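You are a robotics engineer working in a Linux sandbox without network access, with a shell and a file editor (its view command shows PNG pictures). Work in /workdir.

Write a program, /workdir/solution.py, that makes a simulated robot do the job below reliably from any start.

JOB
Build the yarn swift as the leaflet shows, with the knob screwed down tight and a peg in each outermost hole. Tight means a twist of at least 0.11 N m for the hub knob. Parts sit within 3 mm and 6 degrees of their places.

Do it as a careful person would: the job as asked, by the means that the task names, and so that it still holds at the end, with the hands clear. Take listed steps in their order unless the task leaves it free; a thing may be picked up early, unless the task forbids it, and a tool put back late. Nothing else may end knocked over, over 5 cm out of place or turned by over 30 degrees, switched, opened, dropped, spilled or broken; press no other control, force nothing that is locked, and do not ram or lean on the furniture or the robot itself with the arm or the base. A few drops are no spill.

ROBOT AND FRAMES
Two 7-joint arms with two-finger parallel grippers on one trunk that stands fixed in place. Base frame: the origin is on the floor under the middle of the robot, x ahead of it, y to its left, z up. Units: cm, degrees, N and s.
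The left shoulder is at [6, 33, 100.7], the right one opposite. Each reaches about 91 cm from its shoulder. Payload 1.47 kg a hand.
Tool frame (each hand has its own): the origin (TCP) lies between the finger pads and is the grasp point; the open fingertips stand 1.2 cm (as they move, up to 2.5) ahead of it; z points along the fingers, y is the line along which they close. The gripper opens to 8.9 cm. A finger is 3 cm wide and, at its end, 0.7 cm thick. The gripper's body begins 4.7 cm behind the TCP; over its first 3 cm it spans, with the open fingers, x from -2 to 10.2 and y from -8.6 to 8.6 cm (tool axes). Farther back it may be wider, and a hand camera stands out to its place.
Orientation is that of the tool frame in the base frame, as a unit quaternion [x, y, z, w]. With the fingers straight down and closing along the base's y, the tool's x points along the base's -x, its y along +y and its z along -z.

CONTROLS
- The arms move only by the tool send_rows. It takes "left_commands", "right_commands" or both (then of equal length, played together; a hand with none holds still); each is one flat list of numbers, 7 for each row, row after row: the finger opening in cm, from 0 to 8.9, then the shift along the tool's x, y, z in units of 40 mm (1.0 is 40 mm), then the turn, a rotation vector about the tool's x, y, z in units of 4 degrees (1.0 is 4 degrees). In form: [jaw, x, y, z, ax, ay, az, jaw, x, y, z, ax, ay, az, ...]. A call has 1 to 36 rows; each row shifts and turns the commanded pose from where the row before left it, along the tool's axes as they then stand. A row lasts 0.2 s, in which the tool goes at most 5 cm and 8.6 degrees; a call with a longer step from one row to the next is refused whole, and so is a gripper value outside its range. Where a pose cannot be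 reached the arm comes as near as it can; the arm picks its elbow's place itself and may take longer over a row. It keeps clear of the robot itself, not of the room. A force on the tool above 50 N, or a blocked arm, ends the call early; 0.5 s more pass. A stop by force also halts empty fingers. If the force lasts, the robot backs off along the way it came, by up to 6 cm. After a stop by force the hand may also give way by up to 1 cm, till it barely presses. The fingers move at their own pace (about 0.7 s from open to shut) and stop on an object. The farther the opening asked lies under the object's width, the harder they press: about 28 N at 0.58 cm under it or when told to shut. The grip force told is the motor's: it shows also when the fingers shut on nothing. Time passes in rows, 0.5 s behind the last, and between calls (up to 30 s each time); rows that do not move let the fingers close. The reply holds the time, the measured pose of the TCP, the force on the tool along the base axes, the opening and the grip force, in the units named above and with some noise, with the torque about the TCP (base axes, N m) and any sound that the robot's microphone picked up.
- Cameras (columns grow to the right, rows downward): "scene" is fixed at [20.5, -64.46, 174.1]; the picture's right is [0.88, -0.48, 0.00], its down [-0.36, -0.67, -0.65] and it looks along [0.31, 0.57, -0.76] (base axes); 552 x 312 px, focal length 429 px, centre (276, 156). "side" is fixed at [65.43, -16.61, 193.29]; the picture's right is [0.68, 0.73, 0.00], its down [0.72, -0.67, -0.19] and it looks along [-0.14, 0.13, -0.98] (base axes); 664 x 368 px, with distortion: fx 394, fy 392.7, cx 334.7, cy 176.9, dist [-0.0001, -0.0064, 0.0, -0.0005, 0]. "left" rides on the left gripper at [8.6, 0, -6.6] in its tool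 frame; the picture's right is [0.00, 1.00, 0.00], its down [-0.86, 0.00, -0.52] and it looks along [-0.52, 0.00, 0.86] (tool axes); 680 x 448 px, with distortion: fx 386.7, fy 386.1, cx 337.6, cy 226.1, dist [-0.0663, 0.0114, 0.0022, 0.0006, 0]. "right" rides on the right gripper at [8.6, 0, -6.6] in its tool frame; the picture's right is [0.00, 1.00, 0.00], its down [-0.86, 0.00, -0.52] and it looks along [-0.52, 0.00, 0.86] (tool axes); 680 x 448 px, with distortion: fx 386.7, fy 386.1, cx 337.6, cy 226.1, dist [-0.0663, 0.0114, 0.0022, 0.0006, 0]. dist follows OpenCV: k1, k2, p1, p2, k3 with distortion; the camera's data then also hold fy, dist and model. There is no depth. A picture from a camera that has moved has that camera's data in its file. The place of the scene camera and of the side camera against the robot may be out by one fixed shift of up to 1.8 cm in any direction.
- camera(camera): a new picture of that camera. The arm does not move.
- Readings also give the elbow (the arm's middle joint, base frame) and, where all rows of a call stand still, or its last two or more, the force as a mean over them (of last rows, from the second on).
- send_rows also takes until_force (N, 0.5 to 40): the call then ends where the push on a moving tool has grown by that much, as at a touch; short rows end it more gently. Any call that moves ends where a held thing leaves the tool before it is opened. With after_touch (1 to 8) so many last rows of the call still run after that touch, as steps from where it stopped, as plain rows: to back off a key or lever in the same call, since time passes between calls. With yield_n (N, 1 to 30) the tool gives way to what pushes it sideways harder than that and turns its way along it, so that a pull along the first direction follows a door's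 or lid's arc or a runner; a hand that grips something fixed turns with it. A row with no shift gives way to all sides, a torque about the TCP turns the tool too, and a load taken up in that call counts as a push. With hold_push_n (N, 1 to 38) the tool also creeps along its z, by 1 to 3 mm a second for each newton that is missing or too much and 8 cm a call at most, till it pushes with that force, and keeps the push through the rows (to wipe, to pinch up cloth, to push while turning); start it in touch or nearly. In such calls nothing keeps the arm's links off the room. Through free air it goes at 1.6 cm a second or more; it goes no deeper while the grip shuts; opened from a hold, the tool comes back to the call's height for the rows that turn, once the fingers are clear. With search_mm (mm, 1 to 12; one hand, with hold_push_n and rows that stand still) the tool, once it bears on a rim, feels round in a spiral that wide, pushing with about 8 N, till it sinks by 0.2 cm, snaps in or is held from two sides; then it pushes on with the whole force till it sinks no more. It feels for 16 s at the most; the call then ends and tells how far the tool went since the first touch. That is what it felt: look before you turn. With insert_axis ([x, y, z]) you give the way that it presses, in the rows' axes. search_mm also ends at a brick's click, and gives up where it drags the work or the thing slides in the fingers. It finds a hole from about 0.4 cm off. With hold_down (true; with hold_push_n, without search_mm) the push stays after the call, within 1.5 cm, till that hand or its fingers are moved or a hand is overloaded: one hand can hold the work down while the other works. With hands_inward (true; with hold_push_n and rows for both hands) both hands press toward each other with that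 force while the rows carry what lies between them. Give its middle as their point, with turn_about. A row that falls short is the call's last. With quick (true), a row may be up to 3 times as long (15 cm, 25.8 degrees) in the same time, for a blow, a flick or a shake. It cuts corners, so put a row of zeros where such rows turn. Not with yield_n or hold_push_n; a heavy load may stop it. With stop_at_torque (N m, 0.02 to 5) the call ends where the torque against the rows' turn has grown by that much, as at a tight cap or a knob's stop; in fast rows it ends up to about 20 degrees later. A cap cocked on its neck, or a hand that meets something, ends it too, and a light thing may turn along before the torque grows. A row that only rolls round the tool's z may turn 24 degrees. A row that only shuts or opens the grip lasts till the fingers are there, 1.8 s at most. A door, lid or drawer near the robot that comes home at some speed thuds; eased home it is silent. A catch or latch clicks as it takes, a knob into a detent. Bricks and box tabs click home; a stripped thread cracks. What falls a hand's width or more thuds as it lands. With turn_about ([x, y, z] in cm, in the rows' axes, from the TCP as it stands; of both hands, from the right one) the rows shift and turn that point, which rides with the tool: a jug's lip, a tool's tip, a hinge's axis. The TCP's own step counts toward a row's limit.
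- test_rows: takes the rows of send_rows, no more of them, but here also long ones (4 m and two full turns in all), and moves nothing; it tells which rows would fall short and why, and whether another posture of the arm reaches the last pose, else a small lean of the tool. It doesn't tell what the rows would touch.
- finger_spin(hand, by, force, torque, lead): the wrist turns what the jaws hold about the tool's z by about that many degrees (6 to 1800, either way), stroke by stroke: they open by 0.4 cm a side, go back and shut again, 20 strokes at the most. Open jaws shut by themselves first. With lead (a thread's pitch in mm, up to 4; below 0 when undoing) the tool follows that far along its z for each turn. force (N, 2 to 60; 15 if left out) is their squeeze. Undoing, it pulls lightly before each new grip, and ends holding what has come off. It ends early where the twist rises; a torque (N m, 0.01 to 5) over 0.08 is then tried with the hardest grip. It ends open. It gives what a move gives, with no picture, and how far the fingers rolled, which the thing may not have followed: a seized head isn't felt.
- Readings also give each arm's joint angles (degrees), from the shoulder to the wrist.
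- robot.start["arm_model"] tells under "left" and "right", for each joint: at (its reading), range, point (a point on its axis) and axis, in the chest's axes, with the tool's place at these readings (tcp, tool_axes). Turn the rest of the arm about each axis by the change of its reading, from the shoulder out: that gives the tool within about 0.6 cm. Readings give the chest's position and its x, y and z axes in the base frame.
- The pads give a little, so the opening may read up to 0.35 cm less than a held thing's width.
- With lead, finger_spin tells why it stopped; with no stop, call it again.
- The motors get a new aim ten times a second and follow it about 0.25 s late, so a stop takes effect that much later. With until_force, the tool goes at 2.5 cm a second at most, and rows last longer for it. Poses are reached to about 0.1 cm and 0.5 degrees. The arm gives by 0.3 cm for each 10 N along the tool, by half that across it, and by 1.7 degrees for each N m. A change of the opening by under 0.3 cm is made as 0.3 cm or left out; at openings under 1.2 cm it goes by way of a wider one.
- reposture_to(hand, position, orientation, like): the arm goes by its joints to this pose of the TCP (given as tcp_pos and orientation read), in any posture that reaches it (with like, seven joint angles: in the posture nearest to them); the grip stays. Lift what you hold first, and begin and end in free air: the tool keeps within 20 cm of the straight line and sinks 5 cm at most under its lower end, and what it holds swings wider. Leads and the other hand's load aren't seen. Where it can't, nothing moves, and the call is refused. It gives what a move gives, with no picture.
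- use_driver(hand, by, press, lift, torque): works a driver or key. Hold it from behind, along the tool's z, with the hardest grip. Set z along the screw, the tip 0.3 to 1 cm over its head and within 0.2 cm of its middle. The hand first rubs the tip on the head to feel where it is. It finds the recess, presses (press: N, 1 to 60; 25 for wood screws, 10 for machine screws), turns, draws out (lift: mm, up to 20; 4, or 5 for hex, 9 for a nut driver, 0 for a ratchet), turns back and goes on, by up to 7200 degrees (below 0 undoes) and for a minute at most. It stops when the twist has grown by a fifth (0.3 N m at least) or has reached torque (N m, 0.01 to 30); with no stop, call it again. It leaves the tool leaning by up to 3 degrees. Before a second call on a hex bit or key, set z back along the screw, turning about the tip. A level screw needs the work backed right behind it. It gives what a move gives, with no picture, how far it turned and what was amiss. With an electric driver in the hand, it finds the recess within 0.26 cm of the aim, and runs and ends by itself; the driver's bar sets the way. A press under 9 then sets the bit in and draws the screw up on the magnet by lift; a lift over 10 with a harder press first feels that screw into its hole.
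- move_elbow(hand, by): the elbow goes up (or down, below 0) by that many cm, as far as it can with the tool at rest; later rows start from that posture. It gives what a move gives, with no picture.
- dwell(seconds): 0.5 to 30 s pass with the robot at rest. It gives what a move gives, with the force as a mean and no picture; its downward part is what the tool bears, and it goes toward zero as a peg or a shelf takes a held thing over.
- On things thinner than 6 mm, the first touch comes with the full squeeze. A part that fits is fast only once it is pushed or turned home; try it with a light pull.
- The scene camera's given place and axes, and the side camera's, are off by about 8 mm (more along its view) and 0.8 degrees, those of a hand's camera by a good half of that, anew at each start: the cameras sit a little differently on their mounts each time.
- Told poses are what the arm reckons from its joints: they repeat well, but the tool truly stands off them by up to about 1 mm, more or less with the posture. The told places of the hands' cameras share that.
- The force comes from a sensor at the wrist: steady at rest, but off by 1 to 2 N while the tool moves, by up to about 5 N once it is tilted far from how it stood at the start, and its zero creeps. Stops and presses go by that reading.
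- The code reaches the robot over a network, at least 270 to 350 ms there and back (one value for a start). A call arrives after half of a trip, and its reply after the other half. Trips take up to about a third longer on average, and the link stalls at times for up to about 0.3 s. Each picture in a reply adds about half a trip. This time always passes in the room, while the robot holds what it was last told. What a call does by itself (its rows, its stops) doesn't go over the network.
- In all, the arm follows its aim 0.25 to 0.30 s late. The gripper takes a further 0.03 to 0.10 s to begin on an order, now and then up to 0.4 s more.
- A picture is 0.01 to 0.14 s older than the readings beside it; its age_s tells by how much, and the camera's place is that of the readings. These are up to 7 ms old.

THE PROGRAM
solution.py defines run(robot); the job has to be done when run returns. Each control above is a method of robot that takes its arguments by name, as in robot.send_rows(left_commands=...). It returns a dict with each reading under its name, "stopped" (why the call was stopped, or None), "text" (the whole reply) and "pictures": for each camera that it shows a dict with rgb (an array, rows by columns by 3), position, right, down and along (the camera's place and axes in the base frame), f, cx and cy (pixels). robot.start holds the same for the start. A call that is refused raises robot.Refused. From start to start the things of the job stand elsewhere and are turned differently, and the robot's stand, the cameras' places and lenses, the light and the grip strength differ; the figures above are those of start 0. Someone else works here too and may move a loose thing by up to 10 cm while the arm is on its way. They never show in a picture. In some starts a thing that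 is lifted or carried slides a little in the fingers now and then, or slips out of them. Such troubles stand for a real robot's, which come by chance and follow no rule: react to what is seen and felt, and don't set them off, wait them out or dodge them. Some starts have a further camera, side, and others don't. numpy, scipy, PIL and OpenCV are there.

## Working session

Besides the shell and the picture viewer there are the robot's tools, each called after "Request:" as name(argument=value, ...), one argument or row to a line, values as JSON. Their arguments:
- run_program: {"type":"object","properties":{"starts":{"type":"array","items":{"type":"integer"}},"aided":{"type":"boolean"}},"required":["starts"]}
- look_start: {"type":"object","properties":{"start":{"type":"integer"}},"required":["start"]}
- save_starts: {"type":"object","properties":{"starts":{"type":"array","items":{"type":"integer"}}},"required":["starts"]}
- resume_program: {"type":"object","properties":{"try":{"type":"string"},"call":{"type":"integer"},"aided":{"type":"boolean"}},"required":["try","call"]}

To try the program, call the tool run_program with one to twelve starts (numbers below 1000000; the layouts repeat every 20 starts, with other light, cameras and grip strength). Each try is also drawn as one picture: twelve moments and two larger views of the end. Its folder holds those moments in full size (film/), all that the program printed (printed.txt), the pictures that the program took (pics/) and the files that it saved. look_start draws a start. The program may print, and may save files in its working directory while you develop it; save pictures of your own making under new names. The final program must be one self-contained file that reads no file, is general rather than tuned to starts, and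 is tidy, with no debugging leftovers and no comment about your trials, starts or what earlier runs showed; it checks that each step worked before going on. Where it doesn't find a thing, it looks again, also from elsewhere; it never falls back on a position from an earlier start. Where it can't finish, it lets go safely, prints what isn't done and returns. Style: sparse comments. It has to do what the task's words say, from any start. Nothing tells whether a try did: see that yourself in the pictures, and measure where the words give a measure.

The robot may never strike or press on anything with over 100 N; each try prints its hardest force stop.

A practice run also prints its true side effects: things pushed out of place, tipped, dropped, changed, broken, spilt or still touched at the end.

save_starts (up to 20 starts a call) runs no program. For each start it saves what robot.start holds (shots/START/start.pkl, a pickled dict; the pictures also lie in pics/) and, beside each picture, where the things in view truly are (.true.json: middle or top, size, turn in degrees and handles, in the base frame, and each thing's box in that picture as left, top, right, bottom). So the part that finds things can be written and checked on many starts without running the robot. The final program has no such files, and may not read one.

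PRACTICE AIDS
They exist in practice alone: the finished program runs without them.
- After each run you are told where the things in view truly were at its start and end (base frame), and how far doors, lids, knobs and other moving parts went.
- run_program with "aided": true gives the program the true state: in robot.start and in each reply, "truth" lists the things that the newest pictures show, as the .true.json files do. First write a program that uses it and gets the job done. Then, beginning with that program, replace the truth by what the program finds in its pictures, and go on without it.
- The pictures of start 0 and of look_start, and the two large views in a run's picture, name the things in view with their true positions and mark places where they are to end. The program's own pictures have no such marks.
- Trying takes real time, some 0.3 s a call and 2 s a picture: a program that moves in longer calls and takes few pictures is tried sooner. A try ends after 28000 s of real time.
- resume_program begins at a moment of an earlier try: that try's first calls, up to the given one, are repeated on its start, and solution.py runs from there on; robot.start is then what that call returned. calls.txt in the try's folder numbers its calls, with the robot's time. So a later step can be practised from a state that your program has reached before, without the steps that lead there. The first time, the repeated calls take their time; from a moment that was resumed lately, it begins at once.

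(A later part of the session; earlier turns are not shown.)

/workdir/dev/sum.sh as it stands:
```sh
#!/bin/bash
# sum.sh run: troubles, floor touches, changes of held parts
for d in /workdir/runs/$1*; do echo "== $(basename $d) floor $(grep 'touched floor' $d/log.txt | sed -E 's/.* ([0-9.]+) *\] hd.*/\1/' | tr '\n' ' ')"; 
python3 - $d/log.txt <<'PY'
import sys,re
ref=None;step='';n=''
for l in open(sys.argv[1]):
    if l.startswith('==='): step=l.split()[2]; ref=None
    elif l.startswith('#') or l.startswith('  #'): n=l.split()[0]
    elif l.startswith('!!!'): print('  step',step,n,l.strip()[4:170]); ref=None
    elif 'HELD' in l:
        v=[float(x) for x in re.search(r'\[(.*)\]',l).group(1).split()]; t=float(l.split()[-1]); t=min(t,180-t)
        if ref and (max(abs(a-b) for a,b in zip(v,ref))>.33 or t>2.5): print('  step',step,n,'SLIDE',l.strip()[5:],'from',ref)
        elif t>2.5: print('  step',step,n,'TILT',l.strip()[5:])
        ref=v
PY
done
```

```bash
cd /workdir
dev/sum.sh 032 | grep -v "calls\|is built" | cut -c1-150; sed -E 's/ +/ /g; s/\[ /[/g; s/send_r //' runs/032_start48/log.txt | awk '/=== step 8/{on=1} /the peg has not been found/{on=0} on' | grep -v "in_hand\|refit\|in survey\|^ foot\|^ spacer\|^ washer\|^ arm\|^ knob\|any_way\|see_hub" | cut -c1-190 | head -150
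```

```text
== 032_start40 floor 75.31 75.36 75.34 
  step 1 #86 Trying to put on the spacer: the spacer is not where it was
  step 5 #205 SLIDE knob [0.16 0.18 1.53] tilt 0 from [0.2, 0.09, 1.92]
  step 7 #264 SLIDE peg [0.13 0.15 5.09] tilt 3 from [0.09, -0.06, 5.15]
== 032_start41 floor 75.29 75.33 75.28 
  step 1 #86 Trying to put on the spacer: the spacer is not where it was
== 032_start42 floor 75.31 75.34 75.28 
== 032_start43 floor 75.35 75.37 75.29 
== 032_start44 floor 75.29 75.32 75.3 
  step 4 #157 SLIDE h down [3.54 0.03 2.42] tilt 177 from [3.58, 0.09, 1.9]
  step 9 #299 SLIDE peg [0.02 0.24 5.11] tilt 4 from [-0.08, -0.12, 5.13]
== 032_start45 floor 75.3 75.34 75.34 
== 032_start46 floor 75.33 75.34 75.37 
  step 3 #126 ODD STOP stopped in row 5 (left hand): the held thing left the tool; the commanded pose is now the measured one
  step 3 #127 Trying to put on the arm with the notch up: the arm with the notch up slipped out of the fingers
  step 4 #182 ODD STOP stopped in row 5 (left hand): the held thing left the tool; the commanded pose is now the measured one
  step 4 #182 SOUND ['heard: thud']
  step 4 #183 Trying to put on the arm with the notch down: the arm with the notch down slipped out of the fingers
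  step 4 #217 SLIDE h down [ 3.56 -0.05  2.46] tilt 176 from [3.7, -0.07, 2.02]
  step 6 #271 SLIDE peg [ 0.02 -0.15  5.16] tilt 3 from [-0.04, 0.08, 5.29]
== 032_start47 floor 75.33 75.4 75.29 
  step 3 #129 ODD STOP stopped in row 12 (left hand): the held thing left the tool; the commanded pose is now the measured one
  step 3 #130 Trying to put on the arm with the notch up: the arm with the notch up slipped out of the fingers
  step 4 #184 ODD STOP stopped in row 4 (left hand): the held thing left the tool; the commanded pose is now the measured one
  step 4 #185 Trying to put on the arm with the notch down: the arm with the notch down slipped out of the fingers
== 032_start48 floor 75.32 75.26 75.34 
  step 9 #292 SLIDE peg [-0.08  0.18  5.28] tilt 4 from [-0.05, -0.12, 5.19]
  step 9 #294 SLIDE peg [-0.2   0.87  5.28] tilt 10 from [-0.08, 0.18, 5.28]
  step 9 #294 SOUND ['heard: thud']
  step 9 #300 Trying to put in peg 4: the arms on the hub are not seen well
  step 9 #389 SLIDE peg [-0.06 -0.09  5.14] tilt 1 from [-0.02, 0.91, 5.3]
  step 9 #405 Trying to put in peg 4: the check failed
  step 9 #467 Trying to put in peg 4: the peg has not been found
  step 9 #532 Trying to put in peg 4: the peg has not been found
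  step 9 #594 Trying to put in peg 4: the peg has not been found
  step 9 #659 Trying to put in peg 4: the peg has not been found
  step 9 #721 Trying to put in peg 4: the peg has not been found
  step 9 #726 Not done: put in peg 4
== 032_start49 floor 75.32 75.32 75.32 
== 032_start56 floor 75.27 75.38 75.29 
  step 4 #145 Trying to put on the arm with the notch down: the arm with the notch down is not where it was
  step 8 #293 SLIDE peg [ 0.01 -0.08  5.19] tilt 3 from [-0.09, 0.15, 5.25]
  step 9 #330 SLIDE peg [-0.2  -0.13  5.15] tilt 4 from [-0.16, 0.14, 5.15]
== 032_start58 floor 75.27 75.28 75.29 
  step 1 #86 Trying to put on the spacer: the spacer is not where it was
  step 9 #313 SLIDE peg [0.17 0.21 5.12] tilt 3 from [0.22, -0.07, 5.18]
=== step 8 put in peg 3 at call 242
 SWING -45
 #243 665s r n=9 [36.94, 2.06, 86.67] F [0.4, 0.8, -0.1] open 4.16 j [39, 7, 10, 126, -2, 47, 29] 
 #244 670s r n=16 [36.98, 2.05, 83.59] F [0.5, 0.4, -0.2] open 4.16 j [39, 11, 10, 127, -2, 42, 30] 
 #245 673s r n=12 [37.21, 10.06, 83.68] F [0.4, 0.6, -0.5] open 4.16 j [49, 21, 6, 112, -3, 47, 81] 
 #246 674s r n=4 [37.24, 10.11, 87.69] F [0.5, 0.4, -0.1] open 4.16 j [49, 18, 6, 110, -2, 53, 81] 
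 #247 678s r n=16 [45.28, 1.94, 111.3] F [0.6, 0.5, -0.1] open 8.87 j [38, -11, -1, 115, 20, 50, -40] 
#248 look r in overview [45.34 1.83 111.27] hd 67.7 tilt 31.1
 overview hub [46.79 5.63 75.31] hd 0.0 tilt 0.0 cross -22.4 {1, 3}
 #249 682s r n=9 [55.67, -21.67, 90.64] F [0.7, 0.5, -0.4] open 3.84 j [24, 12, -12, 113, 3, 56, -29] 
#250 look r in hover [55.7 -21.73 90.64] hd 39.9 tilt 0.1
 #251 684s r n=2 [55.82, -21.22, 90.33] F [0.0, 0.6, -0.3] open 3.84 j [28, 12, -16, 113, 4, 55, -30] 
#252 look r in hover [55.9 -21.29 90.3 ] hd 39.9 tilt 0.1
 #253 686s r n=2 [55.89, -21.26, 88.89] F [0.4, 0.6, -0.4] open 3.84 j [28, 14, -16, 114, 4, 53, -30] 
 #254 689s r n=12 [55.86, -21.19, 85.37] F [0.4, 0.6, -0.1] open 3.84 j [28, 17, -15, 116, 6, 48, -31] 
 #255 691s r n=1 [55.86, -21.2, 85.4] F [0.7, 0.6, 0.0] open 2.07 j [28, 17, -15, 116, 6, 48, -31] 
 #256 692s r n=5 [55.86, -21.23, 88.4] F [0.5, 0.5, -0.5] open 2.07 j [28, 14, -15, 114, 4, 53, -30] 
#257 look r in pick [55.91 -21.34 88.39] hd 39.9 tilt 0.1
 HELD peg [0.03 -0.03 5.19] tilt 0
 #258 697s r n=12 [60.99, -0.2, 94.27] F [0.7, 0.8, -0.4] open 2.07 j [33, 36, -4, 71, 2, 74, -38] 
#259 look r in align [61.03 -0.31 94.33] hd 67.5 tilt 0.1
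 HELD peg [0.09 -0.05 5.23] tilt 0
 see_arm he hub [46.84 5.6 80.52] hd -22.3 tilt 0.4 d [0.07 -0.01 0.01] [0.06 0.37 0.09] sc 728 su 0.47 h 3 true [46.8, 5.7] z 80.5 yaw -110.0 tilt 0
 #260 699s r n=2 [61.17, -0.15, 93.01] F [0.6, 0.5, -0.3] open 2.07 j [33, 37, -4, 71, 3, 72, -39] 
#261 look r in align [61.21 -0.28 93.02] hd 68.0 tilt 0.6
 HELD peg [0.06 0.01 5.22] tilt 0
 see_arm he hub [46.86 5.62 80.51] hd -22.5 tilt 0.7 d [0.07 0.02 0.01] [0.2 0.65 -0.22] sc 707 su 0.43 h 3 true [46.8, 5.7] z 80.5 yaw -110.0 tilt 0
 #262 701s r n=2 [61.19, -0.15, 92.95] F [0.4, 0.3, -0.4] open 2.07 j [33, 37, -4, 71, 3, 72, -38] 
#263 look r in align [61.25 -0.26 92.93] hd 67.5 tilt 0.6
 HELD peg [0.03 -0.01 5.23] tilt 0
 see_arm he hub [46.86 5.6 80.5 ] hd -22.4 tilt 0.6 d [0.08 -0.01 -0.01] [0.08 0.57 0.12] sc 720 su 0.44 h 3 true [46.8, 5.7] z 80.5 yaw -110.0 tilt 0
 #264 709s r n=28 [61.21, -0.14, 90.71] F [0.4, 0.6, -0.6] open 2.07 j [34, 38, -5, 74, 4, 69, -39] 
#265 look r in insert_peg [61.24 -0.25 90.67] hd 67.5 tilt 0.6
 HELD peg [0.03 0. 5.17] tilt 0
 see_arm he hub [46.84 5.6 80.47] hd -22.6 tilt 0.8 d [0.07 -0.01 -0.04] [0.12 0.75 -0.2 ] sc 730 su 0.42 h 2 true [46.8, 5.7] z 80.5 yaw -111.0 tilt 0
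 #266 711s r n=1 [61.21, -0.13, 90.73] F [0.5, 0.7, -0.6] open 3.33 j [34, 38, -5, 74, 4, 69, -39] 
 #267 713s r n=5 [61.16, -0.18, 95.72] F [0.5, 1.0, -0.6] open 3.33 j [34, 36, -4, 68, 3, 76, -38] 
 #268 715s r n=6 [45.18, 2.01, 111.28] F [1.0, 0.2, -0.8] open 8.87 j [35, -11, 1, 115, 20, 50, -41] 
#269 look r in overview [45.28 1.9 111.29] hd 67.6 tilt 31.0
 overview hub [46.78 5.63 75.31] hd 0.0 tilt 0.0 cross -112.6 {0, 1, 2}
=== step 9 put in peg 4 at call 269
 SWING 105
 #270 720s r n=15 [37.08, 9.77, 86.68] F [0.6, 0.6, -0.1] open 4.16 j [47, 18, 8, 112, -4, 51, 79] 
 #271 725s r n=16 [37.08, 9.78, 83.65] F [0.7, 0.7, -0.1] open 4.16 j [47, 20, 8, 113, -4, 46, 80] 
 #272 731s r n=27 [45.25, -4.64, 83.68] F [0.6, 0.6, -0.1] open 4.16 j [23, 14, 13, 123, -5, 44, -43] 
 #273 733s r n=4 [45.19, -4.67, 87.66] F [0.4, 0.4, -0.7] open 4.16 j [22, 9, 14, 121, -3, 50, -44] 
 #274 735s r n=9 [45.93, 1.8, 111.33] F [0.5, 0.6, -0.3] open 8.87 j [20, -7, 12, 110, 29, 58, -59] 
#275 look r in overview [45.96 1.66 111.29] hd 80.3 tilt 31.2
 overview hub [46.75 5.64 75.3 ] hd 0.0 tilt 0.0 cross 79.4 {0, 1, 3}
 #276 739s r n=10 [63.98, -21.74, 90.64] F [0.6, 0.7, -0.2] open 3.88 j [12, 26, -1, 92, 0, 61, -39] 
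#277 look r in hover [64.02 -21.86 90.58] hd 50.1 tilt 0.3
 #278 741s r n=2 [63.9, -21.25, 90.41] F [0.7, 0.1, -0.1] open 3.88 j [12, 26, -1, 92, 0, 62, -39] 
#279 look r in hover [63.98 -21.39 90.42] hd 50.1 tilt 0.1
 #280 743s r n=2 [63.85, -21.32, 88.84] F [0.6, 0.5, -0.2] open 3.88 j [12, 27, 0, 93, 0, 60, -39] 
 #281 747s r n=12 [63.85, -21.29, 85.31] F [0.6, 0.6, -0.1] open 3.88 j [12, 30, 0, 96, 0, 55, -39] 
 #282 748s r n=1 [63.85, -21.29, 85.34] F [0.5, 0.7, 0.2] open 2.03 j [12, 30, 0, 96, 0, 55, -39] 
 #283 750s r n=5 [63.84, -21.33, 88.37] F [0.4, 0.8, -0.5] open 2.03 j [12, 28, 0, 94, 0, 59, -39] 
#284 look r in pick [63.92 -21.43 88.29] hd 50.1 tilt 0.1
 HELD peg [0.09 -0.08 5.19] tilt 0
 #285 754s r n=12 [43.82, -9.46, 94.2] F [0.7, 0.4, -0.3] open 2.03 j [27, -3, 5, 124, 0, 58, 42] 
#286 look r in align [43.94 -9.61 94.18] hd -10.6 tilt 0.1
 HELD peg [-0.07 -0.09 5.18] tilt 0
 see_arm he hub [46.98 5.51 80.45] hd -102.2 tilt 0.2 d [0.09 0.25 -0.05] [0.21 -0.06 -1.63] sc 681 su 0.43 h 3 true [46.8, 5.7] z 80.5 yaw -13.0 tilt 0
 #287 757s r n=2 [43.55, -9.49, 93.01] F [0.6, 0.7, -0.3] open 2.03 j [27, -3, 5, 127, 1, 56, 42] 
#288 look r in align [43.61 -9.63 93.01] hd -10.9 tilt 0.6
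 HELD peg [-0.06 -0.16 5.21] tilt 0
 see_arm he hub [46.84 5.55 80.44] hd -102.0 tilt 0.0 d [0.07 0.11 -0.06] [-0.01 0.04 0.15] sc 709 su 0.43 h 3 true [46.8, 5.7] z 80.5 yaw -13.0 tilt 0
 #289 763s r n=28 [43.65, -9.52, 91.38] F [0.3, 0.0, 0.9] open 2.03 j [27, -2, 5, 128, 1, 53, 42] STOP stopped in row 24 (right hand): FORCE; the co
#290 look r in insert_peg [43.71 -9.68 91.39] hd -10.9 tilt 0.6
 HELD peg [-0.05 -0.12 5.19] tilt 0
 see_arm he hub [46.81 5.57 80.47] hd -101.6 tilt 2.8 d [0.05 0.08 -0.03] [0.41 2.81 0.42] sc 721 su 0.41 h 2 true [46.8, 5.7] z 80.5 yaw -12.0 tilt 0
 #291 766s r n=5 [43.63, -9.45, 93.2] F [1.0, 1.9, -4.0] open 2.03 j [27, -3, 5, 126, 1, 56, 42] 
#292 look r in align [43.7 -9.59 93.19] hd -10.9 tilt 0.6
 HELD peg [-0.08 0.18 5.28] tilt 4
 see_arm he hub [46.58 5.14 80.66] hd -103.8 tilt 6.1 d [0.53 -0.07 0.16] [-3.77 -4.82 -2.32] sc 542 su 0.35 h 2 true [46.7, 5.0] z 80.7 yaw -12.0 tilt 4
 #293 768s r n=3 [42.99, -9.72, 94.79] F [0.6, 0.7, -0.7] open 2.03 j [27, -7, 4, 129, 4, 55, 39] 
#294 look r in align [43.02 -9.86 94.73] hd -10.3 tilt 4.3
 HELD peg [-0.2 0.87 5.28] tilt 10
 see_arm he hub [46.98 6.29 80.46] hd -104.2 tilt 1.0 d [-0.69 0.07 -0.04] [0.76 -0.65 -0.44] sc 618 su 0.45 h 2 true [46.1, 3.2] z 80.5 yaw -14.0 tilt 0
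!!! SOUND ['heard: thud']
 #295 771s r n=3 [42.93, -8.88, 93.33] F [0.7, 0.8, -0.6] open 2.03 j [28, -10, 2, 137, 15, 44, 30] 
#296 look r in align [42.99 -9.03 93.27] hd -10.5 tilt 14.4
 HELD peg [-0.14 0.8 5.33] tilt 0
 see_arm he hub [46.99 6.3 80.47] hd -104.3 tilt 0.9 d [-0.7 0.07 -0.03] [0.69 -0.53 -0.09] sc 686 su 0.57 h 2 true [46.1, 3.2] z 80.5 yaw -14.0 tilt 0
 #297 773s r n=2 [42.96, -8.86, 93.37] F [0.7, 0.7, -0.7] open 2.03 j [28, -10, 2, 137, 15, 43, 30] 
#298 look r in align [43.03 -9.01 93.31] hd -11.0 tilt 14.9
 HELD peg [-0.19 0.85 5.26] tilt 0
 see_arm he hub [46.99 6.31 80.45] hd -104.4 tilt 0.7 d [-0.71 0.07 -0.05] [0.52 -0.4 -0.04] sc 706 su 0.60 h 2 true [46.1, 3.2] z 80.5 yaw -14.0 tilt 0
 #299 781s r n=28 [43.04, -8.87, 91.05] F [0.6, 0.7, -0.4] open 2.03 j [28, -8, 2, 139, 16, 39, 29] 
#300 look r in insert_peg [43.1 -9. 91.04] hd -11.0 tilt 14.8
 HELD peg [-0.15 0.87 5.29] tilt 0
 see_arm he hub [47. 6.2 80.51] hd -103.6 tilt 1.8 d [-0.61 0.1 0.01] [1.39 -1.15 0.73] sc 598 su 0.49 h 1 true [46.1, 3.2] z 80.5 yaw -14.0 tilt 0
!!! Trying to put in peg 4: the arms on the hub are not seen well
 #301 786s r n=15 [64.11, -21.51, 88.81] F [0.5, 0.9, -0.3] open 2.03 j [10, 35, -4, 81, 14, 74, -49] 
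#302 look r in rack_peg [64.15 -21.61 88.79] hd 49.7 tilt 14.6
 HELD peg [-0.02 0.92 5.34] tilt 0
#303 look r in align [64.15 -21.61 88.81] hd 49.7 tilt 14.6
 HELD peg [-0.02 0.9 5.26] tilt 0
 #304 789s r n=2 [64.18, -21.62, 87.93] F [0.7, 0.8, -0.3] open 2.03 j [10, 36, -4, 81, 15, 73, -49] 
#305 look r in align [64.18 -21.72 87.84] hd 49.6 tilt 14.7
 HELD peg [-0.1 0.93 5.27] tilt 0
 #306 791s r n=2 [64.07, -21.56, 88.0] F [0.7, 0.9, -0.3] open 2.03 j [9, 36, -4, 81, 15, 74, -50] 
#307 look r in align [64.14 -21.67 87.97] hd 50.1 tilt 15.0
 HELD peg [-0.09 0.9 5.32] tilt 0
 #308 793s r n=2 [64.16, -21.57, 87.91] F [0.7, 0.9, -0.1] open 2.03 j [10, 35, -4, 82, 14, 73, -49] 
#309 look r in align [64.18 -21.71 87.87] hd 49.7 tilt 14.6
 HELD peg [-0.05 0.88 5.32] tilt 1
 #310 795s r n=2 [64.16, -21.47, 87.94] F [0.5, 0.8, -0.4] open 2.03 j [10, 36, -4, 80, 14, 74, -49] 
#311 look r in align [64.24 -21.59 87.91] hd 49.7 tilt 14.8
 HELD peg [-0.03 0.86 5.27] tilt 0
 #312 802s r n=28 [64.12, -21.44, 85.65] F [0.4, 0.5, -0.4] open 2.03 j [10, 37, -4, 82, 14, 71, -49] 
#313 look r in insert_peg [64.2 -21.57 85.66] hd 49.7 tilt 14.8
 HELD peg [-0.02 0.91 5.3 ] tilt 0
 #314 805s r n=1 [64.14, -21.44, 85.68] F [0.6, 0.6, -0.2] open 3.29 j [10, 37, -4, 82, 14, 71, -50] 
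 #315 807s r n=5 [64.18, -21.43, 90.67] F [0.4, 0.5, -0.2] open 3.29 j [9, 35, -3, 78, 14, 77, -48] 
 #316 809s r n=7 [64.2, -21.56, 107.39] F [0.6, 0.7, -0.2] open 3.29 j [7, 40, -2, 42, 13, 108, -42] 
 #317 811s repost r n=0 [37.9, -66.02, 107.4] F [0.3, 0.8, -0.3] open 3.29 j [-37, -4, -9, 104, -1, 80, -25] 
 #318 813s r n=2 [38.05, -65.86, 107.29] F [0.4, 0.4, -0.7] open 3.29 j [-37, -4, -9, 104, -1, 80, -25] 
 #319 817s r n=17 [45.55, 1.92, 111.66] F [0.3, 0.6, -0.4] open 8.87 j [6, -10, 26, 111, 30, 58, -55] 
#320 look r in overview [45.61 1.82 111.64] hd 75.5 tilt 31.3
 #321 819s r n=2 [44.95, -0.65, 111.28] F [0.4, 0.6, -0.3] open 8.87 j [6, -14, 23, 115, 32, 58, -59] 
#322 look r in overview [45.01 -0.74 111.27] hd 75.8 tilt 31.2
 overview hub [46.03 3.19 75.31] hd 0.0 tilt 0.0 cross -284.4 {1, 3}
 #323 821s r n=2 [45.02, -0.52, 111.37] F [0.3, 0.5, -0.2] open 8.87 j [6, -13, 23, 114, 32, 59, -58] 
#324 look r in overview [45.07 -0.62 111.35] hd 75.4 tilt 30.7
 overview hub [46.04 3.17 75.31] hd 0.0 tilt 0.0 cross -284.4 {1, 3}
 #325 823s r n=2 [45.01, -0.53, 111.85] F [0.5, 0.5, -0.3] open 8.87 j [6, -13, 23, 114, 31, 60, -58] 
 #326 825s repost r n=0 [37.8, -66.24, 107.32] F [0.1, 0.5, 0.1] open 8.87 j [-36, -4, -9, 103, -1, 80, -25] 
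 #327 826s r n=2 [38.2, -65.65, 107.38] F [0.5, 0.5, -0.3] open 8.87 j [-36, -4, -9, 104, -1, 80, -25] 
 #328 829s l n=8 [59.83, 48.29, 111.21] F [-0.3, 0.3, -0.3] open 8.87 j [-28, -3, 9, 106, 11, 53, -23] 
 #330 832s l n=7 [59.78, 24.28, 111.13] F [0.1, 0.0, -0.4] open 8.87 j [-16, -7, 25, 110, -2, 51, 10] 
 #332 834s l n=2 [59.78, 24.33, 111.68] F [0.3, 0.0, -0.3] open 8.87 j [-16, -7, 25, 109, -2, 52, 10] 
 #333 836s repost l n=0 [37.79, 66.17, 107.32] F [-0.1, -0.2, -0.1] open 8.87 j [-38, -4, -7, 104, 0, 80, -26] 
 #334 837s l n=2 [38.09, 65.81, 107.32] F [0.0, 0.0, -0.1] open 8.87 j [-38, -4, -7, 104, -1, 80, -25] 
 #335 842s r n=19 [58.13, 11.24, 111.12] F [0.6, 1.1, -0.9] open 8.87 j [23, 36, 42, 57, -45, 81, 59] 
 #337 844s r n=6 [59.87, -7.55, 111.25] F [0.7, 1.0, -0.6] open 8.87 j [-15, 8, 48, 95, -22, 59, 40] 
 #339 848s r n=2 [59.87, -7.54, 111.79] F [0.3, 0.7, -0.5] open 8.87 j [-15, 8, 48, 94, -22, 60, 39] 
 #340 851s repost r n=0 [38.11, -65.98, 107.33] F [0.5, 0.9, -0.3] open 8.87 j [-52, -4, 6, 104, 0, 80, -26] 
 #341 853s r n=2 [37.8, -65.88, 107.32] F [0.2, 0.5, -0.1] open 8.87 j [-52, -4, 6, 104, 0, 80, -26] 
 #342 856s l n=10 [48.89, 30.34, 111.46] F [-0.1, 0.2, -0.3] open 8.87 j [-20, -31, 19, 129, 13, 55, -7] 
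 #344 859s l n=7 [49.06, 6.39, 111.36] F [0.0, -0.2, -0.3] open 8.87 j [-23, -20, 52, 113, 4, 56, 29] 
 #346 860s l n=2 [49.07, 6.52, 111.87] F [-0.1, -0.2, -0.2] open 8.87 j [-23, -20, 52, 113, 4, 57, 28] 
 #347 863s repost l n=0 [38.08, 65.96, 107.34] F [0.1, 0.0, -0.2] open 8.87 j [-46, -4, 0, 104, 0, 80, -26] 
 #348 866s l n=2 [37.89, 65.96, 107.32] F [-0.1, 0.2, -0.2] open 8.87 j [-46, -4, 0, 104, 0, 80, -26] 
 #349 869s r n=15 [49.36, -5.43, 111.28] F [0.4, 1.0, -0.1] open 8.87 j [-40, -28, 64, 111, 16, 58, 21] 
 #351 872s r n=6 [49.13, -25.39, 111.36] F [0.6, 0.4, 0.0] open 8.87 j [-31, -34, 33, 127, 20, 57, -6] 
 #353 875s r n=2 [49.11, -25.35, 111.93] F [0.4, 0.5, -0.1] open 8.87 j [-31, -34, 33, 126, 20, 58, -6] 
 #354 877s repost r n=0 [37.79, -66.17, 107.33] F [-0.3, 0.7, -0.3] open 8.87 j [-49, -4, 2, 104, 0, 80, -26] 
 #355 878s r n=2 [38.13, -65.69, 107.32] F [0.6, 0.6, -0.2] open 8.87 j [-48, -4, 3, 104, 0, 80, -25] 
 #356 882s l n=10 [61.15, 34.54, 111.21] F [-0.3, -0.1, -0.4] open 8.87 j [-25, -6, 22, 109, 4, 51, -5] 
```

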